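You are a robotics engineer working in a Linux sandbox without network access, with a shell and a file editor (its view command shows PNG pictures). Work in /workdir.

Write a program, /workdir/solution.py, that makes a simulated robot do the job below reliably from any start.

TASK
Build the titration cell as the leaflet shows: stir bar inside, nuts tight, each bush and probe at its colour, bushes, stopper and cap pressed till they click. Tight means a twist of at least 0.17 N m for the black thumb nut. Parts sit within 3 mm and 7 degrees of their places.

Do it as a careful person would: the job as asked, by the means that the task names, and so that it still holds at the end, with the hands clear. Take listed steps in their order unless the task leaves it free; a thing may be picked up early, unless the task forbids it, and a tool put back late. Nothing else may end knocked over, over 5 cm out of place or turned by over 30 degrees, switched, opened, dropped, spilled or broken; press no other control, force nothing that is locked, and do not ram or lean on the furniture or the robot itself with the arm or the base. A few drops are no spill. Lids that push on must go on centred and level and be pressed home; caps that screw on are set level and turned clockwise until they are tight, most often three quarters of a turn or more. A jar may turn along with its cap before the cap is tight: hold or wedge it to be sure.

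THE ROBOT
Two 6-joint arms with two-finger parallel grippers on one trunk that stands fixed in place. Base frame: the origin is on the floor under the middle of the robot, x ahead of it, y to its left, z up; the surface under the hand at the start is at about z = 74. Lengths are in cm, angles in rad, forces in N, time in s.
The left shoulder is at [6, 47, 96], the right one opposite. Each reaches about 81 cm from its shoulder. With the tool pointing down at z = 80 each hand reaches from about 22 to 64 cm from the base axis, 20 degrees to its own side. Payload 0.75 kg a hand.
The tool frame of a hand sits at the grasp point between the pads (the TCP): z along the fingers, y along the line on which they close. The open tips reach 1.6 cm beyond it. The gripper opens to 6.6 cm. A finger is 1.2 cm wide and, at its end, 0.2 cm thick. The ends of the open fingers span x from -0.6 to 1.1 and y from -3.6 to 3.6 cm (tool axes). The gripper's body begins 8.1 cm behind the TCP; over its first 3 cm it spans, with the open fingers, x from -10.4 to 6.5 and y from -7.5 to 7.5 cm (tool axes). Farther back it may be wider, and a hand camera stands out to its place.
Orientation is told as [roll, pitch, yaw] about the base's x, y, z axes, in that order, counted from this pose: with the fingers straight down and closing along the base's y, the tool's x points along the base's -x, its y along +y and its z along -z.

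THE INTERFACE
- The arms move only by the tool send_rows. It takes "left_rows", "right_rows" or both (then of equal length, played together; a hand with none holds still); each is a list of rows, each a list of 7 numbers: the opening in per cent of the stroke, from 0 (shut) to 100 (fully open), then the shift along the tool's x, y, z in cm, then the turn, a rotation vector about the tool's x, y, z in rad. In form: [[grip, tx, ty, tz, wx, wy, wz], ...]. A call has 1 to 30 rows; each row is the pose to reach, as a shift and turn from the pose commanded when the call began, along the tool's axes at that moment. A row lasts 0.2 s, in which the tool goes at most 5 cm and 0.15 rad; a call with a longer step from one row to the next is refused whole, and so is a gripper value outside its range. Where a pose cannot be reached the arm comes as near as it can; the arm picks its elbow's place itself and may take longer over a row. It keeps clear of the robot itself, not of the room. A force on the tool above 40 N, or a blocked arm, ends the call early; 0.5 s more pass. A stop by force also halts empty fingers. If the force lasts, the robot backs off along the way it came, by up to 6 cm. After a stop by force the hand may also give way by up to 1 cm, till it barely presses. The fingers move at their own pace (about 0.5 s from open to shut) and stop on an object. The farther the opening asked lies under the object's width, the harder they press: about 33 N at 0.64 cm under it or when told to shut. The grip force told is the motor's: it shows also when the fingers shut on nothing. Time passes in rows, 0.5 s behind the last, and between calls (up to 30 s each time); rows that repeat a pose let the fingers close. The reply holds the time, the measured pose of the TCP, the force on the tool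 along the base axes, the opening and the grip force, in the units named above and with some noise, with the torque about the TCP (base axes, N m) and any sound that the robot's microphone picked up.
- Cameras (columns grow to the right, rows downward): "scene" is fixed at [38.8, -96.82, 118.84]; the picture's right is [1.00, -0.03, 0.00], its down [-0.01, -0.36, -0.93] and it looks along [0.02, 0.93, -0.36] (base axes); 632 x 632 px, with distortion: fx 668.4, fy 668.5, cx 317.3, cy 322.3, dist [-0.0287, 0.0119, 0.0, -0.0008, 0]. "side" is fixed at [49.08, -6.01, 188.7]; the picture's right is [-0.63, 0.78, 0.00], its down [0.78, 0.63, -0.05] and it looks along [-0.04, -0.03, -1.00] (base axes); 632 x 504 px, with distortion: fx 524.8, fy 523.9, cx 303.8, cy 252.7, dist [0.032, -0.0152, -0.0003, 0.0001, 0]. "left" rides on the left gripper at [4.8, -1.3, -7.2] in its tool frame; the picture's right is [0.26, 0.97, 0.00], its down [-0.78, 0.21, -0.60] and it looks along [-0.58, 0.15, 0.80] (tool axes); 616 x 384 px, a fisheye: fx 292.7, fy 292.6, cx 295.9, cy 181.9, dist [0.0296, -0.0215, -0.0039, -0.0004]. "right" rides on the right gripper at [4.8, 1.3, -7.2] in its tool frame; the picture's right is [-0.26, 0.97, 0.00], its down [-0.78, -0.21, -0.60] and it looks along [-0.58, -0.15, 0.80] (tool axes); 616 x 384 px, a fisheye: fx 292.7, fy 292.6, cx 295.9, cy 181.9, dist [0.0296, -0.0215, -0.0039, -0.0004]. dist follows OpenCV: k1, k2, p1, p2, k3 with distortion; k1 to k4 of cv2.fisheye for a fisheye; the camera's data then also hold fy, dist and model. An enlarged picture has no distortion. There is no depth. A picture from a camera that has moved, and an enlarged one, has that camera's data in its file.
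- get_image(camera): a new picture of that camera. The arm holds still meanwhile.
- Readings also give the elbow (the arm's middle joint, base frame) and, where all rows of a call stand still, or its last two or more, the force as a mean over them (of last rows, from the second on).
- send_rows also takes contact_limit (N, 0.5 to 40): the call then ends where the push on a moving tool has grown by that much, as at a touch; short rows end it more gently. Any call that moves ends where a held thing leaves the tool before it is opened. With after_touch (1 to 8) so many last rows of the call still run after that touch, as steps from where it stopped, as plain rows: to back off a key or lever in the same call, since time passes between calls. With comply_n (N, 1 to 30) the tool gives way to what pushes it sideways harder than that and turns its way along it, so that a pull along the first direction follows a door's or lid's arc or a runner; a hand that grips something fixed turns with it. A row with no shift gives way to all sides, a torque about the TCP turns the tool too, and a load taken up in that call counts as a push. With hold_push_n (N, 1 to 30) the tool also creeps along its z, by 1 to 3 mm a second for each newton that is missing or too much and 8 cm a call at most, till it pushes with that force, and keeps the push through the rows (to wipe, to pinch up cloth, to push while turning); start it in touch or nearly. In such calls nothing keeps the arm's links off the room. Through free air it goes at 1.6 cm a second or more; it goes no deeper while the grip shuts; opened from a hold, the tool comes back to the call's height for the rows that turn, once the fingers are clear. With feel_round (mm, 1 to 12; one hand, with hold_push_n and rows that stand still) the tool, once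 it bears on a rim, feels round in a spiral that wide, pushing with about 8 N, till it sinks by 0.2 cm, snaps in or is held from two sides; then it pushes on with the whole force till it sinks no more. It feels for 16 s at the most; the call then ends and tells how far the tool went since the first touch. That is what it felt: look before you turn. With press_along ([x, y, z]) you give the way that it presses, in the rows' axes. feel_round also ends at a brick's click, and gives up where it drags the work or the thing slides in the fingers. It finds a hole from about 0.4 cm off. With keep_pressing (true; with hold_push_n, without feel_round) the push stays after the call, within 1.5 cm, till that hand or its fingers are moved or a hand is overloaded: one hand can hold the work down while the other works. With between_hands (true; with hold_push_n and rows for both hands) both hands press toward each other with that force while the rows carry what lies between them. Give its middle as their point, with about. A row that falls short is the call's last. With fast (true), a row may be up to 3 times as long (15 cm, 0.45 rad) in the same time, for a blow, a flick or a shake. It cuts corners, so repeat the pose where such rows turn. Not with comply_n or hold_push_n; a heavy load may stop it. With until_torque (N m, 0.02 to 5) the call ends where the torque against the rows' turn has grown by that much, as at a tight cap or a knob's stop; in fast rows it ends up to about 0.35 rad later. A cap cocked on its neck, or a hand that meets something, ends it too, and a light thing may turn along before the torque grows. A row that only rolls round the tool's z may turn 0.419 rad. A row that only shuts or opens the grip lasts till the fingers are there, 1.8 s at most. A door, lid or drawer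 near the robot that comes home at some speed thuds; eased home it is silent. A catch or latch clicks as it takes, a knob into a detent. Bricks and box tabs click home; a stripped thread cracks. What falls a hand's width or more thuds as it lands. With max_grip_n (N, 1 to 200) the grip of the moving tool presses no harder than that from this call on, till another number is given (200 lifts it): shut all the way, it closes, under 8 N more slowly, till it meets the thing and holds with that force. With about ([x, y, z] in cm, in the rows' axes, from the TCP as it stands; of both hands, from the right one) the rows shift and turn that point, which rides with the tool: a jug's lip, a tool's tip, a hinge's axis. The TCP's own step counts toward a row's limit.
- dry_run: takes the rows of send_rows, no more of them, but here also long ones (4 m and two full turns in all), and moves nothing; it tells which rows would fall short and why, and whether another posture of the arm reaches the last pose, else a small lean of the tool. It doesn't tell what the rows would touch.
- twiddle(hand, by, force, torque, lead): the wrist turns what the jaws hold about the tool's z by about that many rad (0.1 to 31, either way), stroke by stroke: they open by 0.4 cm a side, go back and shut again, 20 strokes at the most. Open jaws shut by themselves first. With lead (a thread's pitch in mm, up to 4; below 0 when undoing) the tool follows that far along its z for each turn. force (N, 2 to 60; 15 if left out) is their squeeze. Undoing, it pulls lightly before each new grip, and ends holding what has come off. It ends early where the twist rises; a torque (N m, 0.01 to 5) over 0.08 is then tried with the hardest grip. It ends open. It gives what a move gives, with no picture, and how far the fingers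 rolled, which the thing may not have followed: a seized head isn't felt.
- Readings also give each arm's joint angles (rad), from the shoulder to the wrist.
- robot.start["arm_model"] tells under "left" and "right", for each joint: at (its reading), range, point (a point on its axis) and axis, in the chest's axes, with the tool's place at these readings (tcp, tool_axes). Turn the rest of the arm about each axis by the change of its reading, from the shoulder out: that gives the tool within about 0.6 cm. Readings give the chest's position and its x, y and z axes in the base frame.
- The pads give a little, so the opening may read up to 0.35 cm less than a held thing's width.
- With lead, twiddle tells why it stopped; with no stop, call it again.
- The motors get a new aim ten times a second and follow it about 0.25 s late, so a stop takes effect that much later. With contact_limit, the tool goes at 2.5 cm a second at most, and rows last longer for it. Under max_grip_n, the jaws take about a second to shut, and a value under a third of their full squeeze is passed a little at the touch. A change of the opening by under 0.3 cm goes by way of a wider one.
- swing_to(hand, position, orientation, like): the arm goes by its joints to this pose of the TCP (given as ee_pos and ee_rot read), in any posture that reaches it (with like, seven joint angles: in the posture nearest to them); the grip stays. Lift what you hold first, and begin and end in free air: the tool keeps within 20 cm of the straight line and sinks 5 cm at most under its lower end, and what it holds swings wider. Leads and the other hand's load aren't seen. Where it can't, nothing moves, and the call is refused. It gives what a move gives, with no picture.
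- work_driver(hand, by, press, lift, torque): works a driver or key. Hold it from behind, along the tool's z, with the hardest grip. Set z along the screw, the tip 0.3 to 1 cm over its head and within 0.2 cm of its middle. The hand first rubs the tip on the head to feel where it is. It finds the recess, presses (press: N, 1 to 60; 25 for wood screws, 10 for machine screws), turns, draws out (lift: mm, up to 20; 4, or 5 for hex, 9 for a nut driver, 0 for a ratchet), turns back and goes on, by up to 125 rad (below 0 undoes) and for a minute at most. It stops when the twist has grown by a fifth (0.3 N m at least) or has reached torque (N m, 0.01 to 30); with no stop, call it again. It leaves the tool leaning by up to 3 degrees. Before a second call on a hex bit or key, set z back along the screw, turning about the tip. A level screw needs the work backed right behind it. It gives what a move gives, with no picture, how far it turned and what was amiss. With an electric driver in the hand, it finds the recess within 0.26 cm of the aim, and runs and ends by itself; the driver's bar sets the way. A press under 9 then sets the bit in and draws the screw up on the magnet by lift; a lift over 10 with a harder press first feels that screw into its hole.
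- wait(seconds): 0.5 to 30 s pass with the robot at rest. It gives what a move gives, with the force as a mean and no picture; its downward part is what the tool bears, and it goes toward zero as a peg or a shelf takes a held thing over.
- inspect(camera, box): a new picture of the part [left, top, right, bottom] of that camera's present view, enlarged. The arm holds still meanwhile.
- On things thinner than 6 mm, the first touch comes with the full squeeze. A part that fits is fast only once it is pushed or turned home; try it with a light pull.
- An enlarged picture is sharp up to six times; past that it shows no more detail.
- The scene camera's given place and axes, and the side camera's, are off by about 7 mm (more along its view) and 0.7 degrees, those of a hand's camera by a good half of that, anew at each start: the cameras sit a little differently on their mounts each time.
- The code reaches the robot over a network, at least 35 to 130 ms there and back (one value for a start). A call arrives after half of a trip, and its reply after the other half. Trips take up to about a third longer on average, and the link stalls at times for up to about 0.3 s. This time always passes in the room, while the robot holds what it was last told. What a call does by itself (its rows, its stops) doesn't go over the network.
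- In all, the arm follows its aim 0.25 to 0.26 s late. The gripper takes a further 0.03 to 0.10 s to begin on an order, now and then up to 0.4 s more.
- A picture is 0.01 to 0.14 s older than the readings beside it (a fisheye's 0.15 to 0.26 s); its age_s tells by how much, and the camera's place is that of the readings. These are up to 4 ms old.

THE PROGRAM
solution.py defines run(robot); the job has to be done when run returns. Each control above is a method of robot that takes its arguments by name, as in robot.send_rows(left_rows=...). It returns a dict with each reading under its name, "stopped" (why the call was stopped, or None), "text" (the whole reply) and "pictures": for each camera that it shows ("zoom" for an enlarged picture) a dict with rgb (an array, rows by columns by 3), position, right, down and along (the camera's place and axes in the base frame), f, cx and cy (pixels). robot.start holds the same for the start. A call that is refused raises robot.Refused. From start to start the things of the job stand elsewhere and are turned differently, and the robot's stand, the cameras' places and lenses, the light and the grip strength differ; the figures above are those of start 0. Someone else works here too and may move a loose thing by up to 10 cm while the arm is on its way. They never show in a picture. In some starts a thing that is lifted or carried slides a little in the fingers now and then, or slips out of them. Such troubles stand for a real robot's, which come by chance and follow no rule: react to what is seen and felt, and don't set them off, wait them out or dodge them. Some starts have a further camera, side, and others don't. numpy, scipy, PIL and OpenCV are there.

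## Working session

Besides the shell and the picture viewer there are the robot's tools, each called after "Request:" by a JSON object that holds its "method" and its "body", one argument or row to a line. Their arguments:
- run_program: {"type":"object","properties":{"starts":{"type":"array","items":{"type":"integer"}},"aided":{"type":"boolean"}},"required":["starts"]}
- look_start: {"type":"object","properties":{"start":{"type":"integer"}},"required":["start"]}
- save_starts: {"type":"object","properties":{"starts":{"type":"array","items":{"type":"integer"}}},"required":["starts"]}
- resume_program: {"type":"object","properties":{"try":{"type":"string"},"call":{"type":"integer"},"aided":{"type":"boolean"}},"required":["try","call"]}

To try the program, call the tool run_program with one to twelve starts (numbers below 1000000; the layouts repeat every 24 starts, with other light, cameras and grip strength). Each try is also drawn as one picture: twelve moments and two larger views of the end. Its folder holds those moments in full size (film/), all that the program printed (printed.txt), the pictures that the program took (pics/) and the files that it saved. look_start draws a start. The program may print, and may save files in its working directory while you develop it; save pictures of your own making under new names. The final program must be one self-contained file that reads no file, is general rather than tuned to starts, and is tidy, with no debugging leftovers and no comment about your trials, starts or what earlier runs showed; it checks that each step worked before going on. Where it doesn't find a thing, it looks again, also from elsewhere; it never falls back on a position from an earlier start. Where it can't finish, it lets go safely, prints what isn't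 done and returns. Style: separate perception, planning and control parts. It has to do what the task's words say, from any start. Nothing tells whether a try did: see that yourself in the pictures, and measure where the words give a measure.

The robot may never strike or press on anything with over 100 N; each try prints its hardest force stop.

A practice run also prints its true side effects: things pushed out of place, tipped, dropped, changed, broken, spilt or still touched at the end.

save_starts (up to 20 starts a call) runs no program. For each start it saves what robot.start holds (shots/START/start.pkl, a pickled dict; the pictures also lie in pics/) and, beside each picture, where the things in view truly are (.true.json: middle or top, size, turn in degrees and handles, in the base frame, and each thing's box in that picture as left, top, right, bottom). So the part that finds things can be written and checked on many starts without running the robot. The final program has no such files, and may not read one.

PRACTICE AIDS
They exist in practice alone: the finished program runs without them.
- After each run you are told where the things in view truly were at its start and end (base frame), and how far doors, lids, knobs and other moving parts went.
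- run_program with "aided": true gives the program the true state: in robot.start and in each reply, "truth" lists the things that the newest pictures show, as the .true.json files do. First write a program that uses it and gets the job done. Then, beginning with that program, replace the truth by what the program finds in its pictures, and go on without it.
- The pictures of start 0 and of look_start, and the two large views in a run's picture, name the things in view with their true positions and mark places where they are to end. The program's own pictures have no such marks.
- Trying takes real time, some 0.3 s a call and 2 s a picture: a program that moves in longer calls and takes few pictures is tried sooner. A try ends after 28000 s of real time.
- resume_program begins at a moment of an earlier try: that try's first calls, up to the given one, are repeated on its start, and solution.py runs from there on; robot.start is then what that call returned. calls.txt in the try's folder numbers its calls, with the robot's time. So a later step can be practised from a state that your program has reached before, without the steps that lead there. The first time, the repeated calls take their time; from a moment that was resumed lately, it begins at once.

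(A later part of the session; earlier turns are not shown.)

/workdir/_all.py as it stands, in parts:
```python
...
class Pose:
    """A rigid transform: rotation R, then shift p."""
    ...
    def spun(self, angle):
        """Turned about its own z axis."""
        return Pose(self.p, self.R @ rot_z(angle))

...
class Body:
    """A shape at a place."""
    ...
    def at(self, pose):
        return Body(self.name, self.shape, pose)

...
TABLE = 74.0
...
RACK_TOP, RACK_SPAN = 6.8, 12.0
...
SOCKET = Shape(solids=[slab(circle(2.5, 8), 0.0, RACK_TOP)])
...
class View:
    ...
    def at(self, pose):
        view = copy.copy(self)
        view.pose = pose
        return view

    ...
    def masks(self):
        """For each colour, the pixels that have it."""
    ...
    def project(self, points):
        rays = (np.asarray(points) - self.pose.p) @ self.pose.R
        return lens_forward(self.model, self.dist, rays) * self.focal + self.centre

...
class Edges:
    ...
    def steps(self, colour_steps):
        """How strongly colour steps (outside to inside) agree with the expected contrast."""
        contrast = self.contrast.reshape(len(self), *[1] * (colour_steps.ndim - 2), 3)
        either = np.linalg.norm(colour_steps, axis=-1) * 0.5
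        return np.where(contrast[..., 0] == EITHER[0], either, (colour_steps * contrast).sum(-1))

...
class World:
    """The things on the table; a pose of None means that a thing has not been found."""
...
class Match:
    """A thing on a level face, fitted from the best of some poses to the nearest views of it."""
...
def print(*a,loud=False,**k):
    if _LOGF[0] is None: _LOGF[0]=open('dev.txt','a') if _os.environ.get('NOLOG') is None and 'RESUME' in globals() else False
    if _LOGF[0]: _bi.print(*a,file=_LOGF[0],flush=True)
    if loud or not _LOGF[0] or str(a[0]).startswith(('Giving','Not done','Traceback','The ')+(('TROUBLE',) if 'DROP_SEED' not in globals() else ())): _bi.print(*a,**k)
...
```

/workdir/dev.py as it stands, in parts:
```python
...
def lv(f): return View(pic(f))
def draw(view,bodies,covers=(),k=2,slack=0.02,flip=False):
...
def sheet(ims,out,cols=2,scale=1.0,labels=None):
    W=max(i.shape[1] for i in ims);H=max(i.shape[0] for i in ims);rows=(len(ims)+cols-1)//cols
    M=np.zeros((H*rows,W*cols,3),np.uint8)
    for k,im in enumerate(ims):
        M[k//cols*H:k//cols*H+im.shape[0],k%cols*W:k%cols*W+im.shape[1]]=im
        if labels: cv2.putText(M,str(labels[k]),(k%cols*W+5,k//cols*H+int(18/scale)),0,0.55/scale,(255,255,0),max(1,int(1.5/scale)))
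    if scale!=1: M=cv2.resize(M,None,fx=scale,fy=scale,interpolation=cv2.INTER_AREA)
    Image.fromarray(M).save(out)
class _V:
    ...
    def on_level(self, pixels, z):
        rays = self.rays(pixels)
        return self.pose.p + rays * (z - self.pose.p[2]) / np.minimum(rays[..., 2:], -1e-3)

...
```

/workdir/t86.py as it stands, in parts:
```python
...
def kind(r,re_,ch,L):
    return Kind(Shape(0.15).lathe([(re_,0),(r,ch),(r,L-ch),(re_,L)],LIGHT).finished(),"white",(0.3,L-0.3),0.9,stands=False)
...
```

```bash
cd /workdir; sed -n 640,1130p solution.py
```

```text
    """Tool axes with the fingers leaning toward a heading and the camera behind them."""
    return rot_z(heading) @ rot_y(-lean) @ HAND_DOWN


class Linkage:
    """Waist, shoulder, elbow, forearm roll, wrist pitch and wrist roll."""

    TURNS = (rot_z, rot_y, rot_y, rot_z, rot_y, rot_z)
    AXES = (2, 1, 1, 2, 1, 2)
    LINKS = (ORIGIN, ORIGIN, UPPER_ARM, UP * LOWER_ARM, ORIGIN, ORIGIN)
    MASSES = ((1, UPPER_ARM / 2, 0.8), (2, UP * LOWER_ARM / 2, 0.6), (5, (-0.5, 0.0, 6.5), 0.9))

    def __init__(self, shoulder):
        self.shoulder = shoulder

    def frames(self, q):
        frames = [Pose(self.shoulder)]
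        for angle, link, turn in zip(q, self.LINKS, self.TURNS):
            frames.append(Pose(frames[-1](link), frames[-1].R @ turn(angle)))
        return frames[1:]

    def tool(self, q):
        return self.frames(q)[-1] @ Pose(UP * HAND_LENGTH)

    def jacobian(self, q, point):
        """How a point on the tool shifts and how the tool turns, for each joint."""
        frames = self.frames(q)
        axes = np.array([frame.R[:, k] for frame, k in zip(frames, self.AXES)])
        return np.vstack([np.cross(axes, point - [frame.p for frame in frames]).T, axes.T])

    def weight_torques(self, q):
        """The torque of the arm's own weight about each joint, in N m."""
        frames = self.frames(q)
        return sum(-0.0981 * mass * self.jacobian(q, frames[link](at))[2] * (np.arange(6) <= link)
                   for link, at, mass in self.MASSES)

    def solve(self, p, R, near=np.zeros(6)):
        """Joint angles for a tool pose or a stack of them; out of reach, the arm is straight."""
        wrist = p - R[..., 2] * HAND_LENGTH - self.shoulder
        upper = np.linalg.norm(UPPER_ARM)
        bend = np.arccos(np.clip(((wrist ** 2).sum(-1) - upper ** 2 - LOWER_ARM ** 2)
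                                 / (2 * upper * LOWER_ARM), -1, 1))
        waist = np.arctan2(wrist[..., 1], wrist[..., 0])
        dip = (np.arctan2(np.hypot(wrist[..., 0], wrist[..., 1]), wrist[..., 2])
               - np.arctan2(LOWER_ARM * np.sin(bend), upper + LOWER_ARM * np.cos(bend)))
        M = (rot_z(waist) @ rot_y(dip + bend)).swapaxes(-1, -2) @ R
        roll, spin = np.arctan2(M[..., 1, 2], M[..., 0, 2]), np.arctan2(M[..., 2, 1], -M[..., 2, 0])
        pitch = np.arccos(np.clip(M[..., 2, 2], -1, 1))
        arm = [waist, dip - ELBOW_STRAIGHT, bend + ELBOW_STRAIGHT]
        plain = np.stack([*arm, roll, pitch, spin], -1)
        flipped = np.stack([*arm, wrap(roll + np.pi), -pitch, wrap(spin + np.pi)], -1)
        nearer = np.abs(plain - near).sum(-1) <= np.abs(flipped - near).sum(-1)
        return np.where(nearer[..., None], plain, flipped)

    def within_reach(self, tool):
        """The tool pose, drawn toward the shoulder as far as it takes to reach it."""
        wrist = tool.p - tool.axis * HAND_LENGTH - self.shoulder
        return tool.shifted(-unit(wrist) * max(0.0, np.linalg.norm(wrist) - LONGEST_REACH))

    def approach(self, start, goal, point, tolerance, ease):
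        """Joint angles near start that bring the tool near goal, by weighted least squares.

        tolerance is the error allowed in the place of a point (tool axes) and in the tool's
        turn, along the base axes; ease is how far each joint may move for as much.
        """
        q, tolerance, ease = start, np.asarray(tolerance), np.broadcast_to(ease, 6)
        for _ in range(4):
            at = self.tool(q) @ Pose(point)
            rows = np.vstack([self.jacobian(q, at.p) / tolerance[:, None], np.diag(1 / ease)])
            misses = np.r_[at.twist_to(goal @ Pose(point)) / tolerance, (start - q) / ease]
            q = q + np.linalg.lstsq(rows, misses, rcond=None)[0]
            q = np.clip(q, JOINT_LOW, JOINT_HIGH)
        return q

    def straight_way(self, a, b):
        """Postures between two, with the tool on a straight line and the wrist never flipping."""
        start, end = self.tool(a), self.tool(b)
        count = int(np.linalg.norm(end.p - start.p) / 2.0 + np.abs(b - a).max() / 0.2) + 1
        return [self.approach(a + share * (b - a), start.toward(end, share), ORIGIN,
                              spread(0.02, 0.05), 0.1)
                for share in np.arange(1, count + 1) / count]

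    def bodies(self, q, width, side):
        """The fingers, the palm and the forearm."""
        tool = self.tool(q)
        return [Body(f"{side} fingers", finger_shape(round(width, 1)), tool),
                Body(f"{side} palm", PALM, tool),
                Body(f"{side} forearm", FOREARM, self.frames(q)[2])]


# ======================================================================================
# Perception: pictures, and fitting shapes to their edges
# ======================================================================================

FISHEYE_RIM = 1.05
FAINTEST_STEP, CLEAR_STEP = 3.0, 16.0
# For each colour: the middle and half width of its hues in degrees, and its least saturation.
HUE_RANGES = {"red": (-1, 11, 0.42), "orange": (24, 13, 0.3), "yellow": (51, 13, 0.4),
              "green": (135, 25, 0.25), "blue": (222, 14, 0.42), "purple": (293, 25, 0.18)}


def lens_forward(model, dist, rays):
    """Rays in a camera's axes to distorted coordinates at unit focal length."""
    if model == "fisheye":
        across = np.hypot(rays[..., 0], rays[..., 1]) + 1e-12
        angle = np.minimum(np.arctan2(across, rays[..., 2]), 1.35)
        bent = angle * np.polyval([*dist[::-1], 1.0], angle ** 2)
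        return rays[..., :2] * (bent / across)[..., None]
    xy = rays[..., :2] / np.maximum(rays[..., 2:], 1e-3)
    if dist is None:
        return xy
    k1, k2, p1, p2, k3 = dist
    x, y = xy[..., 0], xy[..., 1]
    r2 = np.minimum(x * x + y * y, 2.0)
    gain = 1 + r2 * (k1 + r2 * (k2 + r2 * k3))
    return np.stack([x * gain + 2 * p1 * x * y + p2 * (r2 + 2 * x * x),
                     y * gain + p1 * (r2 + 2 * y * y) + 2 * p2 * x * y], -1)


class View:
    """A picture with its lens. told is the camera's pose by the robot, pose the best known.

    rig lists the bodies that ride with the camera, in its frame, and others the other arm's.
    """

    def __init__(self, picture):
        axes = np.array([picture[k] for k in ("right", "down", "along")], float).T
        self.told = Pose(picture["position"], Rotation.from_matrix(axes).as_matrix())
        self.pose = self.told
        self.focal = np.array([picture["f"], picture.get("fy", picture["f"])], float)
        self.centre = np.array([picture["cx"], picture["cy"]], float)
        self.model = picture.get("model")
        self.dist = None if picture.get("dist") is None else np.array(picture["dist"], float)
        self.rgb = np.asarray(picture["rgb"], np.uint8)
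        self.size = np.array(self.rgb.shape[1::-1])
        self.blurs, self.rig, self.others = {}, [], []

    def at(self, pose):
        view = copy.copy(self)
        view.pose = pose
        return view

    def blurred(self, sigma):
        if sigma not in self.blurs:
            self.blurs[sigma] = cv2.GaussianBlur(self.rgb, (0, 0), sigma)
        return self.blurs[sigma]

    @cached_property
    def masks(self):
        """For each colour, the pixels that have it."""
        value, low = self.rgb.max(-1), self.rgb.min(-1)
        plain = (low > 50) & (value < 245) & (low > 0.78 * value)
        grey = np.median(self.rgb[plain], axis=0) if plain.any() else np.full(3, 128.0)
        balanced = (self.blurred(0.6) / grey).astype(np.float32)
        hue, saturation, value = cv2.split(cv2.cvtColor(balanced, cv2.COLOR_RGB2HSV))
        masks = {colour: (np.abs((hue - middle + 180) % 360 - 180) < half)
                 & (saturation > least) & (value > 0.2)
                 for colour, (middle, half, least) in HUE_RANGES.items()}
        coarse = np.clip(np.where(value < 0.6, 1.0, value)[::4, ::4] * 100, 0, 255)
        around = cv2.resize(cv2.medianBlur(coarse.astype(np.uint8), 31), tuple(self.size)) / 100
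        masks["black"] = (value < 0.72 * around) & (saturation < 0.3)
        masks["white"] = (value > 1.1 * around) & (saturation < 0.15)
        return masks

    def project(self, points):
        rays = (np.asarray(points) - self.pose.p) @ self.pose.R
        return lens_forward(self.model, self.dist, rays) * self.focal + self.centre

    def contains(self, pixels, margin=3.0):
        inside = ((pixels > margin) & (pixels < self.size - 1 - margin)).all(-1)
        if self.model == "fisheye":
            inside &= np.linalg.norm((pixels - self.centre) / self.focal, axis=-1) < FISHEYE_RIM
        return inside

    def shows(self, points, covers):
        """Which of the points are in the picture and behind none of the covers."""
        shown = self.contains(self.project(points))
        for cover in [*(b.at(self.pose @ b.pose) for b in self.rig), *self.others, *covers]:
            if shown.any():
                shown[shown] = ~cover.hides(self.pose.p, points[shown], cover.shape.halo)
        return shown

    def scale(self, points):
        """Pixels per cm at these points."""
        return self.focal[0] / np.linalg.norm(np.asarray(points) - self.pose.p, axis=-1)

    def slopes(self, points):
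        """Pixels, and how they change as the points move: n x 2 and n x 2 x 3."""
        pixels = self.project(points)
        moved = self.project(points[:, None] + 1e-4 * np.eye(3))
        return pixels, (moved - pixels[:, None]).transpose(0, 2, 1) / 1e-4

    def sample(self, pixels, sigma=0.6):
        flat = np.asarray(pixels, np.float32).reshape(-1, pixels.shape[-2], 2)
        colours = cv2.remap(self.blurred(sigma), flat, None, cv2.INTER_LINEAR,
                            borderMode=cv2.BORDER_REPLICATE)
        return colours.reshape(*pixels.shape[:-1], 3).astype(np.float32)


class Edges:
    """The edges that a body should show in a view, and where the picture has them."""

    def __init__(self, view, body, covers, most=500):
        self.view, self.body = view, body
        point, tangent, first, second, look, crease = body.shape.edges.transpose(1, 0, 2)
        toward = unit(body.pose.inverse()(view.pose.p) - point)
        facing = (first * toward).sum(1), (second * toward).sum(1)
        is_outline = (facing[0] > 0) != (facing[1] > 0)
        is_crease = (facing[0] > 0.08) & (facing[1] > 0.08)
        contrast = np.where(is_outline[:, None], look, crease * is_crease[:, None])
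        outward = np.where(is_outline[:, None], first + second, second - first)
        keep = np.flatnonzero(np.abs(contrast).sum(1) > 0)
        keep = keep[~body.hides(view.pose.p, body.pose(point[keep]), -0.03)]
        keep = keep[view.shows(body.pose(point[keep]), [c for c in covers if c.name != body.name])]
        keep = keep[::len(keep) // most + 1]
        self.local, self.contrast, self.is_outline = point[keep], contrast[keep], is_outline[keep]
        self.pixels, slopes = view.slopes(body.pose(self.local))
        along = unit(np.einsum("nij,nj->ni", slopes, tangent[keep] @ body.pose.R.T))
        across = along[:, ::-1] * [1, -1]
        side = np.einsum("ni,nij,nj->n", across, slopes, outward[keep] @ body.pose.R.T)
        self.along, self.across = along, across * np.sign(side)[:, None]
        self.found = self.pixels.copy()
        self.weight, self.offset = np.zeros((2, len(keep)))

    def __len__(self):
        return len(self.local)

    def steps(self, colour_steps):
        """How strongly colour steps (outside to inside) agree with the expected contrast."""
        contrast = self.contrast.reshape(len(self), *[1] * (colour_steps.ndim - 2), 3)
        either = np.linalg.norm(colour_steps, axis=-1) * 0.5
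        return np.where(contrast[..., 0] == EITHER[0], either, (colour_steps * contrast).sum(-1))

    def search(self, reach):
        """Looks for each edge up to reach pixels to either side of where it should be."""
        if not len(self):
            return self
        pitch = 0.5 if reach < 6 else 1.0
        half = int(reach / pitch) + 3
        offsets = np.arange(-half, half + 1) * pitch
        line = self.pixels[:, None] + self.across[:, None] * offsets[:, None]
        sigma = 0.6 if reach < 6 else 1.0
        colours = sum(self.view.sample(line + s * self.along[:, None], sigma)
                      for s in (-1.2, 0.0, 1.2)) / 3
        span = round(1 / pitch)
        strength = self.steps(colours[:, :-2 * span] - colours[:, 2 * span:])
        offsets = offsets[span:-span]
        inner = strength[:, 1:-1]
        peak = (inner >= strength[:, :-2]) & (inner > strength[:, 2:]) & (inner > FAINTEST_STEP)
        merit = peak * np.sqrt(np.clip(inner, 0, 90)) * np.exp(-(offsets[1:-1] / reach) ** 2)
        rows, best = np.arange(len(self)), merit.argmax(1)
        a, b, c = (strength[rows, best + k] for k in range(3))
        fraction = np.clip(0.5 * (a - c) / np.minimum(a - 2 * b + c, -1e-6), -0.5, 0.5)
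        self.offset = offsets[best + 1] + fraction * pitch
        self.found = self.pixels + self.across * self.offset[:, None]
        self.weight = (merit[rows, best] > 0) * np.clip(b / CLEAR_STEP, 0.0, 1.0)
        return self

    def hits(self):
        """Which of the edges the picture shows just where they should be."""
        tolerance = 0.9 + 0.035 * self.view.scale(self.body.middle)
        self.search(tolerance + 1.0)
        return (self.weight > 0) & (np.abs(self.offset) < tolerance)

    def spill(self, colour):
        """The share of the outline, all sides counting alike, beyond which a colour goes on."""
        across = self.across[self.is_outline]
        if len(across) < 8:
            return 0.3
        margin = 1.0 + 0.08 * self.view.scale(self.body.middle)
        beyond = self.pixels[self.is_outline] + across * margin
        columns, rows = np.clip(beyond.round().astype(int), 0, self.view.size - 1).T
        return np.average(self.view.masks[colour][rows, columns],
                          weights=1 / np.exp(4 * across @ across.T).sum(1))

    def score(self, pixels, sigma):
        """How well the edges match at other pixels (n x trials x 2), for each trial."""
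        def step(direction):
            reach = direction[:, None] * 1.3 * sigma
            return self.steps(self.view.sample(pixels - reach, sigma)
                              - self.view.sample(pixels + reach, sigma))

        across, along = step(self.across), np.abs(step(self.along))
        match = (across - along * (across > 0)) / (np.abs(across) + along + 0.3 * CLEAR_STEP)
        return (match * self.view.contains(pixels)).sum(0)


class Unknown:
    """The pose of a view or body, to be estimated under a Gaussian prior along the base axes."""

    def __init__(self, holder, deviations, prior=None):
        self.holder, self.prior = holder, prior or holder.pose
        self.root = np.diag(1 / np.array(deviations, float))
        self.covariance = np.diag(deviations) ** 2

    @property
    def pose(self):
        return self.holder.pose


def spread(shift, turn):
    return [*np.broadcast_to(shift, 3), *np.broadcast_to(turn, 3)]


def fit(views, bodies, covers, unknowns, reach, ties=()):
    """Moves the unknowns till the bodies' edges lie on those in the pictures.

    covers are the things that may hide them; reach is the first search range in cm.
    A tie (a, b, expected, deviations) holds unknown b near a pose expected in the frame of a.
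    """
    count = 6 * len(unknowns)
    for stage in (1.0, 0.5, 0.2, 0.0, 0.0):
        found = []
        for view, body in itertools.product(views, bodies):
            edges = Edges(view, body, covers)
            if len(edges):
                scale = np.median(view.scale(body.pose(edges.local)))
                pixels = float(np.clip(stage * reach * scale, 2.0 + 0.02 * scale, 40.0))
                found.append((edges.search(pixels), pixels, 0.7 + 0.008 * scale))
        for _ in range(3):
            normal, pull = np.zeros((count, count)), np.zeros(count)

            def add(rows, misses):
                normal[:] += rows.T @ rows
                pull[:] += rows.T @ misses

            for k, unknown in enumerate(unknowns):
                rows = np.zeros((6, count))
                rows[:, 6 * k:6 * k + 6] = unknown.root
                add(rows, unknown.root @ unknown.pose.twist_to(unknown.prior))
            for tie in ties:
                add(*tie_rows(tie, unknowns))
            for edges, pixels, noise in found:
                add(*edge_rows(edges, unknowns, max(0.5 * noise, 0.2 * pixels), noise))
            step = np.linalg.solve(normal, pull)
            for k, unknown in enumerate(unknowns):
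                unknown.holder.pose = unknown.pose.nudged(step[6 * k:6 * k + 6])
    covariance = np.linalg.inv(normal)
    for k, unknown in enumerate(unknowns):
        unknown.covariance = covariance[6 * k:6 * k + 6, 6 * k:6 * k + 6]


def edge_rows(edges, unknowns, softness, noise):
    points = edges.body.pose(edges.local)
    pixels, slopes = edges.view.slopes(points)
    miss = ((edges.found - pixels) * edges.across).sum(1)
    gradient = np.einsum("ni,nij->nj", edges.across, slopes)
    rows = np.zeros((len(edges), 6 * len(unknowns)))
    for k, unknown in enumerate(unknowns):
        sign = (unknown.holder is edges.body) - (unknown.holder is edges.view)
        if sign:
            rows[:, 6 * k:6 * k + 6] = sign * np.c_[gradient,
                                                    np.cross(points - unknown.pose.p, gradient)]
    root = np.sqrt(edges.weight / (1 + (miss / softness) ** 2)) / max(noise, 2 * softness)
    return rows * root[:, None], miss * root


def tie_rows(tie, unknowns):
    a, b, expected, deviations = tie
    root = np.diag(1 / np.array(deviations, float))
    rows = np.zeros((6, 6 * len(unknowns)))
    i, j = 6 * unknowns.index(a), 6 * unknowns.index(b)
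    rows[:, i:i + 6], rows[:, j:j + 6] = -root @ lever(b.pose.p - a.pose.p), root
    return rows, root @ b.pose.twist_to(a.pose @ expected)


def support(views, bodies, covers, least=12):
    """The share of the expected edges that the pictures show; 0 if too few are in view."""
    hits = np.concatenate([Edges(view, body, covers).hits()
                           for view, body in itertools.product(views, bodies)])
    return float(hits.mean()) if len(hits) >= least else 0.0


def in_sight(view, bodies, covers, least=40):
    """Whether a view should show enough of some bodies' edges to be located by them."""
    return sum(len(Edges(view, body, covers)) for body in bodies) >= least


def best_move(views, bodies, covers, twists, about, grain):
    """Of many small moves of the bodies, the one after which their edges match best.

    The twists turn about a point and lie about grain cm apart at the bodies.
    Returns that twist and the mean score of the edges.
    """
    turns = Rotation.from_rotvec(twists[:, 3:]).as_matrix()
    total, count = np.zeros(len(twists)), 0
    for view, body in itertools.product(views, bodies):
        edges = Edges(view, body, covers, 120)
        if len(edges):
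            sigma = float(np.clip(round(grain * view.scale(body.middle) / 1.5), 1, 6))
            moved = np.einsum("tij,nj->nti", turns, body.pose(edges.local) - about)
            total += edges.score(view.project(moved + about + twists[:, :3]), sigma)
            count += len(edges)
    merit = total * (1 - 0.1 * (twists ** 2).sum(1) / ((twists ** 2).sum(1).max() + 1e-9))
    best = int(np.argmax(merit))
    return twists[best], total[best] / max(count, 40)


def sweep(views, body, covers, ways, size, about):
    """Moves a body along three twists, its far end by up to size, to where its edges match best."""
    reach = np.linalg.norm(body.pose(body.shape.hull.corners) - about, axis=1).max()
    twists = grid(*[span(size, size / 5)] * 3) @ ways * spread(1.0, 1 / max(reach, 2.5))
    twist, _ = best_move(views, [body], covers, twists, about, size / 5)
    body.pose = body.pose.turned(rot_exp(twist[3:]), about).shifted(twist[:3])


def aim_camera(view, bodies, covers, angle):
    """Turns a view's pose, by up to an angle, to where the bodies' edges match best."""
    distance = np.linalg.norm(bodies[0].middle - view.pose.p)
    for size in (angle, angle / 4):
        turns = grid(*[span(size, size / 8)] * 2, span(size, size / 4)) @ view.pose.R.T
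        twist, _ = best_move([view], bodies, covers, np.c_[0 * turns, turns], view.pose.p,
                             distance * size / 8)
        view.pose = view.pose.nudged(-twist)


# ======================================================================================
# Perception: calibrating the arms, finding the things and gauging what is held
# ======================================================================================

# Shares of a thing's edges that must show, and likelihoods of a match.
CELL_SEEN, GAUGED, SEEN, SPOTTED, SEATED, DOUBTLESS = 0.35, 0.5, 0.55, 0.66, 0.72, 0.9
LIKELY, CONVINCING = 0.45, 0.68
MAP_PITCH = 0.4
SHIFTS, TILTS = np.eye(6)[:3], np.eye(6)[2:5]
SLIDES = np.eye(6)[[0, 2, 4]]           # how a part can move between the pads, in tool axes
SWIVELS = [0.0, 0.1, -0.1, 0.2, -0.2, 0.35, -0.35]
LID_PLAY = spread((0.1, 0.1, 0.01), (0.002, 0.002, 0.01))


class World:
    """The things on the table; a pose of None means that a thing has not been found."""

    def __init__(self):
        self.cell = Body("cell", CELL)
        self.steps = parts_list(self.cell)
        self.parts = [part for step in self.steps for part in step]
        self.fixtures = []
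        self.ground = None      # a solid over that part of the table which is known to be there

    @property
    def bodies(self):
        return [body for body in (self.cell, *self.parts, *self.fixtures) if body.pose is not None]

    def clear(self):
        self.fixtures = []
        for part in self.parts:
            part.pose = None

    def is_free(self, point):
        return all(body.gaps(point[None], 1.0)[0] > 0.0 for body in self.bodies)

    def doubt(self, part, body, rest):
        """What speaks against a part being where a body is, in a way to rest."""
        point = body.middle
        sunk = rest != "racked" and any(body.gap_to(other, 1.0) < -0.3 for other in self.bodies)
        by_leaflet = point[0] > self.cell.pose.p[0] + LEAFLET + 1.5
        way = 0.0 if part.last_seen is None else flat_distance(point, part.last_seen)
        return (0.4 * sunk + 0.2 * by_leaflet + 0.12 * part.vain_looks(point)
                + 0.1 * (rest != part.kind.first_rest) + 0.004 * way)

    def covers(self, part):
        """What may hide a part at its seat; what reaches through the lid is too faint to go by."""
        vessel = [Body("vessel", VESSEL, self.cell.pose)] * (part.host is not self.cell)
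        return [body for body in self.bodies if body is not part] + vessel

    @property
    def shelves(self):
        """The level faces over the table on which a part may come to lie: middle and half size."""
        cell = self.cell.pose
        lids = [part.pose for part in self.parts if part.kind is LID and part.pose]
        return [(cell(UP * VESSEL_FLOOR), (VESSEL_RADIUS,) * 2), (cell(UP * PLATE_TOP), (6.5, 9.5)),
                *((lid(UP * LID_TOP), (9.0, 9.0)) for lid in lids),
                *((body.pose.p * [1, 1, 0] + UP * body.top, (body.shape.hull.radius,) * 2)
                  for body in self.fixtures)]


class Calibration:
    """Learns how the joints and hand cameras truly sit, from pictures of the fingers and cell."""

    OFFSET_SPREAD = np.array([0.015, 0.015, 0.015, 0.04, 0.04, 0.04])
    JOINT_NOISE = np.array([0.002, 0.002, 0.003, 0.006, 0.006, 0.006])
    MOUNT_SPREAD = spread(0.45, 0.006)
    CELL_FREEDOM = [0, 1, 5]

    def __init__(self, arms, cell):
        self.arms, self.cell = arms, cell
        self.samples = {}
        self.mounts = {arm: (arm.mount, np.diag(self.MOUNT_SPREAD) ** 2) for arm in arms}

    def fit_mount(self, arm, views):
```

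```bash
cd /workdir; sed -n 1130,1570p solution.py
```

```text
    def fit_mount(self, arm, views):
        """Fits the open fingers to the median of the pictures, in which the background fades."""
        view = views[0].at(arm.told_mount)
        view.rgb = np.percentile([v.rgb for v in views], 60, axis=0).astype(np.uint8)
        view.blurs, view.rig, view.others = {}, [], []
        fingers = Body("fingers", finger_shape(STROKE), Pose())
        camera = Unknown(view, self.MOUNT_SPREAD)
        shifts = grid(*[span(1.2, 0.12)] * 3, [0], [0], [0])
        view.pose = view.pose.nudged(-best_move([view], [fingers], [], shifts, ORIGIN, 0.12)[0])
        fit([view], [fingers], [], [camera], 0.2)
        if support([view], [fingers], []) > SEEN:
            arm.mount = view.pose
            self.mounts[arm] = view.pose, 4 * camera.covariance

    def add(self, view, angle):
        """Locates a camera, which may be turned by an angle, by the cell in its picture."""
        located = placed(view).at(view.pose)
        if not in_sight(located, [self.cell], [], 120):
            return
        aim_camera(located, [self.cell], [], angle)
        camera = Unknown(located, spread(2.0, 0.06))
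        for reach in (1.0, 0.4):
            fit([located], [self.cell], [], [camera], reach)
        if support([located], [self.cell], [], 100) > SEEN:
            self.samples[view] = self.cell.pose.inverse() @ located.pose, 4 * camera.covariance
            self.solve()

    def solve(self):
        count = 12 * len(self.arms) + len(self.CELL_FREEDOM)
        for _ in range(4):
            blocks = [self.sample_rows(view, count) for view in self.samples]
            blocks += [self.prior_rows(arm, count) for arm in self.arms]
            blocks.append((0.1 * np.eye(count)[-3:], np.zeros(3)))
            step = np.linalg.lstsq(*map(np.concatenate, zip(*blocks)), rcond=None)[0]
            for arm, change in zip(self.arms, step[:-3].reshape(-1, 12)):
                arm.offsets, arm.mount = arm.offsets + change[:6], arm.mount.nudged(change[6:])
            self.cell.pose = self.cell.pose.nudged(np.eye(6)[:, self.CELL_FREEDOM] @ step[-3:])

    def sample_rows(self, view, count):
        arm, (relative, covariance) = view.arm, self.samples[view]
        q = view.reading + arm.offsets
        expected, measured = arm.camera_at(view.reading), self.cell.pose @ relative
        jacobian = arm.linkage.jacobian(q, expected.p)
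        rows, first = np.zeros((6, count)), 12 * self.arms.index(arm)
        rows[:, first:first + 12] = np.c_[jacobian, np.kron(np.eye(2), arm.linkage.tool(q).R)]
        rows[:, -3:] = -lever(measured.p - self.cell.pose.p)[:, self.CELL_FREEDOM]
        root = whitener(covariance + (jacobian * self.JOINT_NOISE ** 2) @ jacobian.T)
        miss = root @ expected.twist_to(measured)
        root = root / np.sqrt(1 + miss @ miss / 25)
        return root @ rows, root @ expected.twist_to(measured)

    def prior_rows(self, arm, count):
        mount, covariance = self.mounts[arm]
        root = np.diag(np.r_[1 / self.OFFSET_SPREAD, np.zeros(6)])
        root[6:, 6:] = whitener(covariance)
        rows = np.eye(count)[12 * self.arms.index(arm):][:12]
        return root @ rows, root @ np.r_[-arm.offsets, arm.mount.twist_to(mount)]

    def learn(self, arm, views):
        self.fit_mount(arm, views)
        for view in views * 2:
            if view not in self.samples:
                self.add(view, 0.04 if self.count(arm) > 1 else 0.13)

    def count(self, arm):
        return sum(view.arm is arm for view in self.samples)


def placed(view):
    """Puts a hand camera's view, and the fingers in it, where the calibration now has them."""
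    view.pose = view.arm.camera_at(view.reading)
    view.rig = [fingers.at(view.arm.mount.inverse()) for fingers in view.rig]
    return view


def whitener(covariance):
    return np.linalg.inv(np.linalg.cholesky(covariance))


class ColourMap:
    """A level sheet over a face: at each point, the share of the views that see a colour."""

    def __init__(self, views, covers, middle, half, height):
        self.axes, self.floor = [middle[k] + span(half[k], MAP_PITCH) for k in (0, 1)], middle[2]
        size = [len(axis) for axis in self.axes]
        points = at_height(grid(*self.axes), self.floor + height)
        seen, votes = np.zeros(len(points)), {}
        for view in views:
            weight = np.minimum(view.scale(points), 12.0) ** 2 * view.shows(points, covers)
            columns, rows = view.project(points[weight > 0]).round().astype(int).T
            seen += weight
            for colour, mask in view.masks.items():
                votes.setdefault(colour, np.zeros(len(points)))[weight > 0] += \
                    weight[weight > 0] * mask[rows, columns]
        self.shares = {colour: (vote / (seen + 15.0)).reshape(size)
                       for colour, vote in votes.items()}

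    def patches(self, colour, footprint, yaws):
        """Where, and how turned, patches of a colour with this outline lie: (merit, place, yaw)."""
        half = int(np.abs(footprint).max() * 1.42 / MAP_PITCH) + 4
        cells = grid(*[np.arange(-half, half + 1) * MAP_PITCH] * 2)
        planes = ConvexHull(footprint).equations
        merits = []
        for yaw in yaws:
            outside = (cells @ rot_z(yaw)[:2, :2] @ planes[:, :2].T + planes[:, 2]).max(1)
            inner, ring = outside < 0.05, np.abs(outside - 1.0) < 0.6
            kernel = (inner / inner.sum() - ring / ring.sum()).reshape(2 * half + 1, -1)
            merits.append(cv2.filter2D(self.shares[colour], -1, kernel))
        merit, turn = np.max(merits, 0), np.argmax(merits, 0)
        peaks = np.argwhere((merit >= cv2.dilate(merit, np.ones((9, 9)))) & (merit > 0.08))
        found = [(merit[i, j], np.array([self.axes[0][i], self.axes[1][j], self.floor]),
                  yaws[turn[i, j]]) for i, j in peaks]
        return sorted(found, key=lambda patch: -patch[0])


class Match:
    """A thing on a level face, fitted from the best of some poses to the nearest views of it."""

    def __init__(self, thing, guesses, views, turn, covers):
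        self.thing, self.body = thing, thing.at(guesses[0])
        self.covers = [cover for cover in covers if cover.name != thing.name]
        top = self.body.middle * [1, 1, 0] + UP * (self.body.top - 0.5)
        views = sorted(views, key=lambda view: -view.scale(top))
        views = (view.at(view.pose) for view in views if view.shows(top[None], self.covers)[0])
        self.views, self.share, self.likelihood = list(itertools.islice(views, 6)), 0.0, 0.0
        if self.views:
            self.refine(guesses, top, turn)

    def refine(self, guesses, top, turn):
        twists = grid(span(1.2, 0.2), span(1.2, 0.2), [0], [0], [0], {-turn, 0.0, turn})
        trials = []
        for guess in guesses:
            twist, score = best_move(self.views[:4], [self.thing.at(guess)], self.covers,
                                     twists, top, 0.2)
            trials.append((score, guess.turned(rot_exp(twist[3:]), top).shifted(twist[:3])))
        self.body.pose = max(trials, key=lambda trial: trial[0])[1]
        unknowns = [Unknown(self.body, spread((1.0, 1.0, 1e-3), (1e-4, 1e-4, 2 * turn + 1e-4))),
                    *(Unknown(view, spread(0.1, 1e-4)) for view in self.views)]
        fit(self.views, [self.body], self.covers, unknowns, 0.3)
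        self.share = support(self.views, [self.body], self.covers, 30)

    def weigh(self, odds):
        """Works out the likelihood: clear edges speak for the part, colour beyond them against."""
        if self.share:
            edges = [Edges(view, self.body, self.covers) for view in self.views]
            clear = np.concatenate([each.hits() * each.weight for each in edges]).mean()
            spill = np.mean([each.spill(self.thing.kind.colour) for each in edges])
            self.likelihood = odds + clear - 0.7 * spill - 0.15 / len(edges)


class Sight:
    """Takes pictures and keeps the world up to date with them."""

    def __init__(self, link, arms, world):
        self.link, self.arms, self.world = link, arms, world
        self.calibration = Calibration(arms, world.cell)
        self.lenses = {arm: View(link.start["pictures"][arm.side]) for arm in arms}

    def take_scene(self):
        return View(self.link("get_image", camera="scene")["pictures"]["scene"])

    def take(self, arm):
        return self.hand_view(arm, self.link("get_image", camera=arm.side)["pictures"][arm.side])

    def zoom(self, arm, point, radius):
        """An enlarged picture of what lies within a radius of a point."""
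        lens = self.lenses[arm].at(arm.camera)
        half = np.clip(radius * lens.scale(point), 32, lens.size[1] / 2 - 1)
        middle = np.clip(lens.project(point), half, lens.size - 1 - half)
        box = [int(round(edge)) for edge in (*(middle - half), *(middle + half))]
        reply = self.link("inspect", camera=arm.side, box=box)
        return self.hand_view(arm, reply["pictures"]["zoom"])

    def hand_view(self, arm, picture):
        view = View(picture)
        view.arm, view.reading, view.pose = arm, arm.reading, arm.camera
        view.rig = [arm.bodies()[0].at(arm.mount.inverse())]
        view.others = arm.other.bodies()
        return view

    def find_cell(self, view, tilt):
        """Locates the cell in a view that may be off by tilt; False if it does not show."""
        def guess(seen, pose, half):
            shifts = grid(span(half, 0.5), span(half, 0.5), [0], [0], [0], span(0.3, 0.15))
            twist, score = best_move([seen], [cell.at(pose)], [], shifts, pose.p, 0.5)
            return score, pose.nudged(twist)

        def refine(pose, farther):
            line = cell.at(pose).middle - view.pose.p
            shift = unit(line * [1, 1, 0]) * farther
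            seen = view.at(view.pose.turned(rot_between(line, line + shift), view.pose.p))
            body = cell.at(guess(seen, pose.shifted(shift), 1.5)[1])
            unknowns = [Unknown(body, spread((9.0, 9.0, 1e-3), (1e-4, 1e-4, 0.2))),
                        Unknown(seen, spread(0.7, tilt), prior=view.pose)]
            for reach in (1.0, 0.4):
                fit([seen], [body], [], unknowns, reach)
            return support([seen], [body], [], 150), body.pose

        cell = self.world.cell
        guesses = [guess(view, Pose([x, y, TABLE]), 4.0)
                   for x, y in grid(np.arange(34, 75, 8), np.arange(-28, 29, 8))]
        guesses.sort(key=lambda scored: -scored[0])
        share, pose = max((refine(pose, farther) for _, pose in guesses[:5]
                           for farther in (-5, 0, 5)), key=lambda scored: scored[0])
        cell.pose = pose if share > CELL_SEEN else None
        return share > CELL_SEEN

    def candidates(self, part, rest, sheet):
        """What may be a part in one of its ways to rest: (merit, poses, slack in yaw, covers)."""
        kind = part.kind
        resting = kind.rests[rest].shifted(-kind.rests[rest](kind.mark) * [1, 1, 0])
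        height = {"racked": RACK_TOP + 0.7, "upright": 1.0}.get(rest, 0.6)
        corners = resting(kind.shape.hull.corners)[:, :2]
        if kind is LID:
            yaws, headings, slack = np.arange(36) * np.pi / 18, [0.0, np.pi], kind.spin_slack
        elif kind is BAR:
            yaws, headings, slack = np.arange(12) * np.pi / 12, [0.0], 0.2
        else:
            corners, yaws = circle(kind.width / 2, 12), [0.0]
            headings, slack = [0.0], kind.spin_slack
            if rest == "lying":
                headings, slack = np.arange(8) * np.pi / 4, 0.26
        for merit, at, yaw in sheet(height).patches(kind.colour, corners, yaws):
            poses = [Pose(at, rot_z(yaw + heading)) @ resting for heading in headings]
            if self.world.is_free(poses[0](kind.mark)):
                yield merit, poses, slack, [Body("socket", SOCKET, Pose(at))] * (rest == "racked")

    def matches(self, part, rests, views, sheet):
        """The places where a part is likely to be, resting in one of some ways."""
        world, found, least = self.world, [], 0.0
        for rest in rests:
            candidates = self.candidates(part, rest, sheet)
            for merit, guesses, slack, covers in itertools.islice(candidates, 5):
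                if merit > least:
                    match = Match(part, guesses, views, slack, world.bodies + covers)
                    match.weigh(0.3 * merit - world.doubt(part, match.body, rest))
                    found.append(match)
                    least = max(least, 0.4 * merit * (match.likelihood > CONVINCING))
        return [match for match in found if match.likelihood > LIKELY]

    def sheets(self, views, middle, half):
        """Gives, for a height, the colour map over a level face."""
        return lru_cache(lambda height: ColourMap(views, self.world.bodies, middle, half, height))

    def in_seat(self, part, views):
        """The pose of a part if it shows in its own place, else None."""
        if part.kind is BAR:
            sheet = self.sheets(views, *self.world.shelves[0])
            return likeliest(self.matches(part, ["lying"], views, sheet))
        seated = [part.home.raised(height) for height in set(np.linspace(0, part.kind.thread, 3))]
        match = Match(part, seated, views, 0.0, self.world.covers(part))
        if (match.share - 0.03 * part.vain_looks(match.body.middle) > SEATED
                and flat_distance(match.body.pose.p, part.home.p) < 0.6):
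            return part.home.raised(part.height_of(match.body.pose))
        return None

    def around(self, part, views, place):
        """The matches of a lost part on the table round a place, and on what stands there."""
        found = self.matches(part, part.kind.rests, views, self.sheets(views, place, (16.0, 16.0)))
        rests = [rest for rest in part.kind.rests if rest != "racked"]
        for middle, half in self.world.shelves:
            if flat_distance(middle, place) < 16.0:
                found += self.matches(part, rests, views, self.sheets(views, middle, half))
        return found

    def search(self, parts, views, sheet, apart=np.inf):
        """Puts parts, as laid out and at most so far apart, where they are likeliest together."""
        def agree(first, second):
            a, b = first.body, second.body
            return 1.5 < flat_distance(a.middle, b.middle) < apart and a.gap_to(b, 1.0) > -0.2

        options = [[None, *self.matches(part, [part.kind.first_rest], views, sheet)]
                   for part in parts]
        choices = [[match for match in choice if match] for choice in itertools.product(*options)]
        choices.sort(key=lambda choice: -sum(match.likelihood - LIKELY / 2 for match in choice))
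        for match in next(choice for choice in choices
                          if all(agree(*pair) for pair in itertools.combinations(choice, 2))):
            match.thing.pose = match.body.pose

    def survey(self, views):
        """Finds the parts as they were laid out, and what else stands among them."""
        world = self.world
        world.clear()
        area = world.cell.pose.p + [-5.0, -3.0, 0.0], (21.0, 42.0)
        bar, lid, nuts, bushes, stopper, probes, cap = world.steps
        self.search(probes, views, self.sheets(views, *area), RACK_SPAN)
        racked = [probe.pose.p[:2] for probe in probes if probe.pose is not None]
        world.fixtures += [rack_around(racked)] if racked else []
        sheet = self.sheets(views, *area)
        squares = sheet(2.2).patches("white", rectangle(2.0, 2.0), np.arange(6) * np.pi / 12)
        blocks = [Match(Body("block", BLOCK), [Pose(at, rot_z(yaw))], views, 0.12, world.bodies)
                  for _, at, yaw in squares[:4]]
        blocks.sort(key=lambda block: -block.share)
        world.fixtures += [block.body for block in blocks[:1] if block.share > SEEN]
        for parts in (lid, nuts, bushes + cap, stopper, bar):
            self.search(parts, views, sheet)
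        corners = np.vstack([body.pose(body.shape.hull.corners) for body in world.bodies])
        world.ground = slab(outline(corners[:, :2]), 0.0, 2 * TABLE)

    def spot(self, arm, part):
        """Locates a loose part from close by; False if it is no longer where it was."""
        view = self.zoom(arm, part.middle, part.shape.hull.radius + 2.0)
        turn = 0.1 if part.pose.tilt > 0.5 else part.kind.spin_slack
        match = Match(part, [part.pose], [view], turn, self.world.bodies)
        if match.share > SPOTTED:
            tilt = 0.015 if "racked" in part.kind.rests else 1e-4
            unknown = Unknown(match.body, spread((0.5, 0.5, 0.02), (tilt, tilt, turn + 1e-4)))
            fit([view], [match.body], match.covers, [unknown], 0.1)
            part.pose = match.body.pose
        return match.share > SPOTTED

    def landmarks(self, part):
        """The things by which the cameras are located when a part is brought to its seat."""
        cell = self.world.cell
        fitted = [other for other in self.world.parts if other.fitted and other.kind is not BAR]
        return [body for body in [cell] * (part.host is cell) + fitted if body is not part]

    def locate(self, view, landmarks, covers, slack):
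        """Moves a view's pose to where the landmarks match; gives it as an unknown."""
        camera, found = Unknown(view, spread(0.2, 0.008)), []
        if not in_sight(view, landmarks, covers):
            return camera
        wide = slack * (0.35 + 0.025 * np.linalg.norm(landmarks[0].middle - view.pose.p))
        for sizes in ((), (0.2,), (wide, 0.2)):
            view.pose = camera.prior
            for size in sizes:
                shifts = grid(*[span(size, size / 9)] * 2, span(0.4, 0.4)) @ view.pose.R.T
                twist, _ = best_move([view], landmarks, covers, np.c_[shifts, 0 * shifts], ORIGIN,
                                     size / 9)
                view.pose = view.pose.nudged(-twist)
            fit([view], landmarks, covers, [camera], 0.15)
            found.append((support([view], landmarks, covers), view.pose))
            if found[-1][0] > DOUBTLESS:
                break
        view.pose = max(found, key=lambda match: match[0])[1]
        return camera

    def look_at_seat(self, arm, part, pose):
        """Enlarged pictures of a part at a pose over its seat, from its own arm and the other."""
        corners = np.vstack([pose(part.shape.hull.corners), part.home(part.shape.hull.corners[:1])])
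        middle = (corners.min(0) + corners.max(0)) / 2
        radius = max(4.5, np.linalg.norm(corners - middle, axis=1).max() + 1.5)
        return [self.zoom(eye, middle, radius) for eye in (arm, arm.other)]

    def gauge(self, arm, part, slack=1.0):
        """Measures where a part, held or not, and an arm are to the part's seat.

        slack widens the search. Returns False if the part or the seat fails to show.
        """
        held = arm.load is part
        body = part.at(arm.tool @ arm.hold if held else part.pose)
        own, _ = views = self.look_at_seat(arm, part, body.pose)
        landmarks = self.landmarks(part)
        covers = [*self.world.covers(part), body]
        cameras = [self.locate(view, landmarks, covers, slack) for view in views]
        if (slack > 1.0 and in_sight(own, landmarks, covers)
                and support(views[1:], landmarks, covers) < GAUGED):
            views, cameras = views[:1], cameras[:1]
        if held:
            tool = own.pose @ arm.mount.inverse()
            guesses = held_guesses(views, part, covers, tool, arm.hold, slack)
            body.pose = trace(views, part, covers, guesses)
            unknown = Unknown(body, spread(9.0, 1.0))
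            ties = [(cameras[0], unknown, own.pose.inverse() @ body.pose, spread(0.3, 0.06))]
        else:
            body.pose = trace(views, part, covers, free_guesses(views, part, covers, slack))
            unknown, ties = Unknown(body, spread(0.5, 0.05)), []
        afloat = [Unknown(lid, LID_PLAY) for lid in landmarks[1:] if lid.kind is LID]
        for reach in (0.3, 0.08):
            fit(views, [body, *landmarks], covers, [*cameras, unknown, *afloat], reach, ties)
        shares = [support(views, [body], covers), support(views, landmarks, covers),
                  *(support([v], landmarks, covers) for v in views
                    if in_sight(v, landmarks, covers))]
        if min(shares) < GAUGED:
            return slack == 1.0 and self.gauge(arm, part, 2.0)
        for view in views:
            view.arm.bias = view.pose @ view.arm.camera_at(view.reading).inverse()
        part.pose = body.pose
        if held:
            arm.hold = arm.tool.inverse() @ body.pose
        return True


def likeliest(matches):
    """The pose of the best of some matches; None for none."""
    return max(matches, key=lambda match: match.likelihood).body.pose if matches else None


def trace(views, part, covers, guesses):
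    """The pose in which a part's edges match best, near one of some guesses."""
    found = []
    for guess in guesses:
        body = part.at(guess)
        for ways, size in ((SHIFTS, 0.25), (TILTS, 0.5), (SHIFTS, 0.15)):
            sweep(views, body, covers, ways, size, body.pose(part.kind.mark))
        fit(views, [body], covers, [Unknown(body, spread(0.3, 0.06))], 0.2)
        found.append((support(views, [body], covers), body.pose))
        if found[-1][0] > DOUBTLESS:
            break
    return max(found, key=lambda match: match[0])[1]


def free_guesses(views, part, covers, slack):
    """Rough poses of a part that has been let go of."""
    body = part.at(part.pose)
    yield body.pose
    sweep(views, body, covers, SHIFTS, 0.9 * slack, body.middle)
    yield body.pose


def held_guesses(views, part, covers, tool, hold, slack):
    """Rough poses of a part that may have slid and swivelled between the pads."""
    slides = SLIDES @ np.kron(np.eye(2), tool.R.T)
    for swivel in SWIVELS:
        body = part.at(tool @ hold.turned(rot_y(swivel), PAD))
        for _ in range(2):
            sweep(views, body, covers, slides, 0.9 * slack, tool(PAD))
        yield body.pose


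def rack_around(places):
    middle, size, degrees = cv2.minAreaRect(np.array(places, np.float32))
    shape = Shape(solids=[slab(rectangle(size[0] / 2 + 2.0, size[1] / 2 + 2.0), 0.0, RACK_TOP)])
    return Body("rack", shape, Pose([*middle, TABLE], rot_z(np.radians(degrees))))


# ======================================================================================
# Planning: where to look from, how to hold a part and which way to carry it
# ======================================================================================

# Heights over the table at which the hand may travel, each with the gap that it must keep there.
TRAVEL_LEVELS = [*((level, 2.5) for level in (4, 7, 10, 13, 15.5, 18, 20.5, 24)), (28, 1.0)]
HOVER = 3.5                 # how far over a part on the table the hand waits
PICK_PLAY, NARROW_PLAY, RELEASE_PLAY = 1.8, 1.1, 0.8    # how far the fingers open beyond a part
LEG_COST = 2.7
STROKE_STEP = 0.12          # rad between the tool poses that turn a nut
SPINS = rot_z(np.arange(24) * np.pi / 12)


def gap_between(moving, fixed, most):
    return min(most, *(a.gap_to(b, most) for a in moving for b in fixed))
```

```bash
cd /workdir; ls runs/038_start260/pics | sort -n | sed -n '/^97[0-9]/,/^99[6-9]/p' | tr '\n' ' '; echo; cat runs/038_start260/pics/980_zoom.json; echo; ls t8*.py t9*.py; sed -n 1,40p t88.py; sed -n 1,80p dev.py
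```

```text
972_zoom.json 972_zoom.png 973_zoom.json 973_zoom.png 978_zoom.json 978_zoom.png 980_zoom.json 980_zoom.png 985_right.json 985_right.png 988_right.json 988_right.png 991_right.json 991_right.png 995_zoom.json 995_zoom.png 997_zoom.json 
{"position": [45.75, -31.92, 90.97], "right": [0.2365, 0.9548, 0.1802], "down": [0.4394, -0.2705, 0.8566], "along": [0.8666, -0.1235, -0.4836], "f": 511.8, "cx": 342.2, "cy": 413.7, "age_s": 0.218}
t8.py
t80.py
t81.py
t82.py
t83.py
t84.py
t85.py
t86.py
t87.py
t88.py
t89.py
t9.py
t90.py
t91.py
from dev import *
job=load(sys.argv[1]);part,place=job.sought
rest=part.kind.rests[sys.argv[3]]
x,y=eval(sys.argv[2]);part.pose=Pose([x,y,74],rot_z(np.radians(float(sys.argv[4]))))@rest.shifted(-rest(part.kind.mark)*[1,1,0])
for l in job.planner.route(part):
    k=l.arm.linkage;a=l.pick;b=l.goal@l.hold.inverse()
    print(l.arm.side,l.cost,'pick',k.solve(a.p,a.R),'goal',b.p,k.solve(b.p+UP*3.5,b.R),k.solve(b.p,b.R))
import glob,json,pickle,sys,os
from PIL import Image
ns={}
_src=''.join(open(f).read()+'\n\n' for f in sorted(glob.glob('/workdir/src/*.py')))
open(f'/workdir/_all{os.getpid()}.tmp','w').write(_src+open('/workdir/hook.py').read());os.replace(f'/workdir/_all{os.getpid()}.tmp','/workdir/_all.py')
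from _all import *
import _all
np.set_printoptions(precision=2,suppress=True,linewidth=220)
def pic(f):
    p=json.load(open(f.replace('.png','.json')));p['rgb']=np.array(Image.open(f).convert('RGB'));return p
def lv(f): return View(pic(f))
def draw(view,bodies,covers=(),k=2,slack=0.02,flip=False):
    im=cv2.resize(view.rgb.astype(np.uint8),None,fx=k,fy=k,interpolation=cv2.INTER_CUBIC)
    for b in bodies:
        e=Edges(view,b,covers)
        if not len(e): continue
        for p,w in zip(e.pixels,e.hits()):
            c=(0,255,0) if w else (255,0,255)
            q=(p+0.5)*k-0.5
            cv2.circle(im,(int(round(q[0]*16)),int(round(q[1]*16))),14,c,-1,cv2.LINE_AA,4)
    return im[::-1,::-1].copy() if flip else im
def sheet(ims,out,cols=2,scale=1.0,labels=None):
    W=max(i.shape[1] for i in ims);H=max(i.shape[0] for i in ims);rows=(len(ims)+cols-1)//cols
    M=np.zeros((H*rows,W*cols,3),np.uint8)
    for k,im in enumerate(ims):
        M[k//cols*H:k//cols*H+im.shape[0],k%cols*W:k%cols*W+im.shape[1]]=im
        if labels: cv2.putText(M,str(labels[k]),(k%cols*W+5,k//cols*H+int(18/scale)),0,0.55/scale,(255,255,0),max(1,int(1.5/scale)))
    if scale!=1: M=cv2.resize(M,None,fx=scale,fy=scale,interpolation=cv2.INTER_AREA)
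    Image.fromarray(M).save(out)
class _V:
    def rays(self, pixels):
        """Directions, in base axes, along which these pixels look."""
        bent = (np.asarray(pixels, float) - self.centre) / self.focal
        ideal = bent.copy()
        for _ in range(12):
            if self.model == "fisheye":
                angle = np.linalg.norm(ideal, axis=-1, keepdims=True) + 1e-12
                rays = np.concatenate([ideal * np.sin(angle) / angle, np.cos(angle)], -1)
            else:
                rays = np.concatenate([ideal, np.ones_like(ideal[..., :1])], -1)
            ideal = ideal + bent - lens_forward(self.model, self.dist, rays)
        return unit(rays) @ self.pose.R.T

    def on_level(self, pixels, z):
        rays = self.rays(pixels)
        return self.pose.p + rays * (z - self.pose.p[2]) / np.minimum(rays[..., 2:], -1e-3)

View.rays=_V.rays;View.on_level=_V.on_level
```

```bash
cd /workdir; export OMP_NUM_THREADS=1; cat > t92.py <<'E'
# fit the red probe to rejected close-ups, over all spins
from dev import *
import glob
def last_zoom_before_wait(run):
    calls=[l.split()[3] for l in open(f'runs/{run}/calls.txt')]
    P=[f for f in sorted(glob.glob(f'runs/{run}/pics/*.png'),key=lambda f:int(f.split('/')[-1].split('_')[0])) if '/000_' not in f]
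    n=[n for n,c in enumerate(calls) if c=='wait'][-1]
    k=sum(x in('inspect','get_image') for x in calls[:n])
    return P[k-2],P[k-1]
ims=[];lab=[]
for run in ('038_start260','037_start243'):
  for f in last_zoom_before_wait(run):
    v=lv(f);part=World().steps[5][3];assert part.name=='red probe'
    ys,xs=np.nonzero(v.masks['red']);at=v.on_level(np.array([np.median(xs),np.median(ys)]),TABLE+RACK_TOP+1.2)
    pose=Pose([at[0],at[1],TABLE])@part.kind.rests['racked']
    cover=[Body('socket',SOCKET,Pose([at[0],at[1],TABLE]))]
    R=[]
    for a in np.arange(6)*np.pi/18:
        m=Match(part,[pose.spun(a)],[v],0.35,cover);R.append(m)
    print(f,[round(m.share,2) for m in R],[round(np.degrees(m.body.pose.yaw)%60) for m in R])
    m=max(R,key=lambda m:m.share);im=draw(m.views[0],[m.body],cover,k=4,flip=True)
    c=(v.size-m.views[0].project(m.body.pose(part.kind.mark)))*4;c=c.astype(int)
    ims.append(im[max(c[1]-330,0):c[1]+220,max(c[0]-160,0):c[0]+160]);lab.append(f'{f[14:17]} {m.share:.2f}')
sheet(ims,'v/a.png',4,1.0,lab)
E
python3 t92.py
```

```text
runs/038_start260/pics/978_zoom.png [0.66, 0.6, 0.41, 0.59, 0.62, 0.6] [50, 49, 12, 49, 51, 50]
runs/038_start260/pics/980_zoom.png [0.63, 0.49, 0.6, 0.63, 0.65, 0.6] [51, 54, 50, 49, 51, 50]
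runs/037_start243/pics/869_zoom.png [0.39, 0.35, 0.38, 0.32, 0.37, 0.39] [10, 18, 50, 9, 49, 11]
runs/037_start243/pics/874_zoom.png [0.84, 0.84, 0.83, 0.84, 0.84, 0.84] [1, 1, 29, 2, 29, 2]
```

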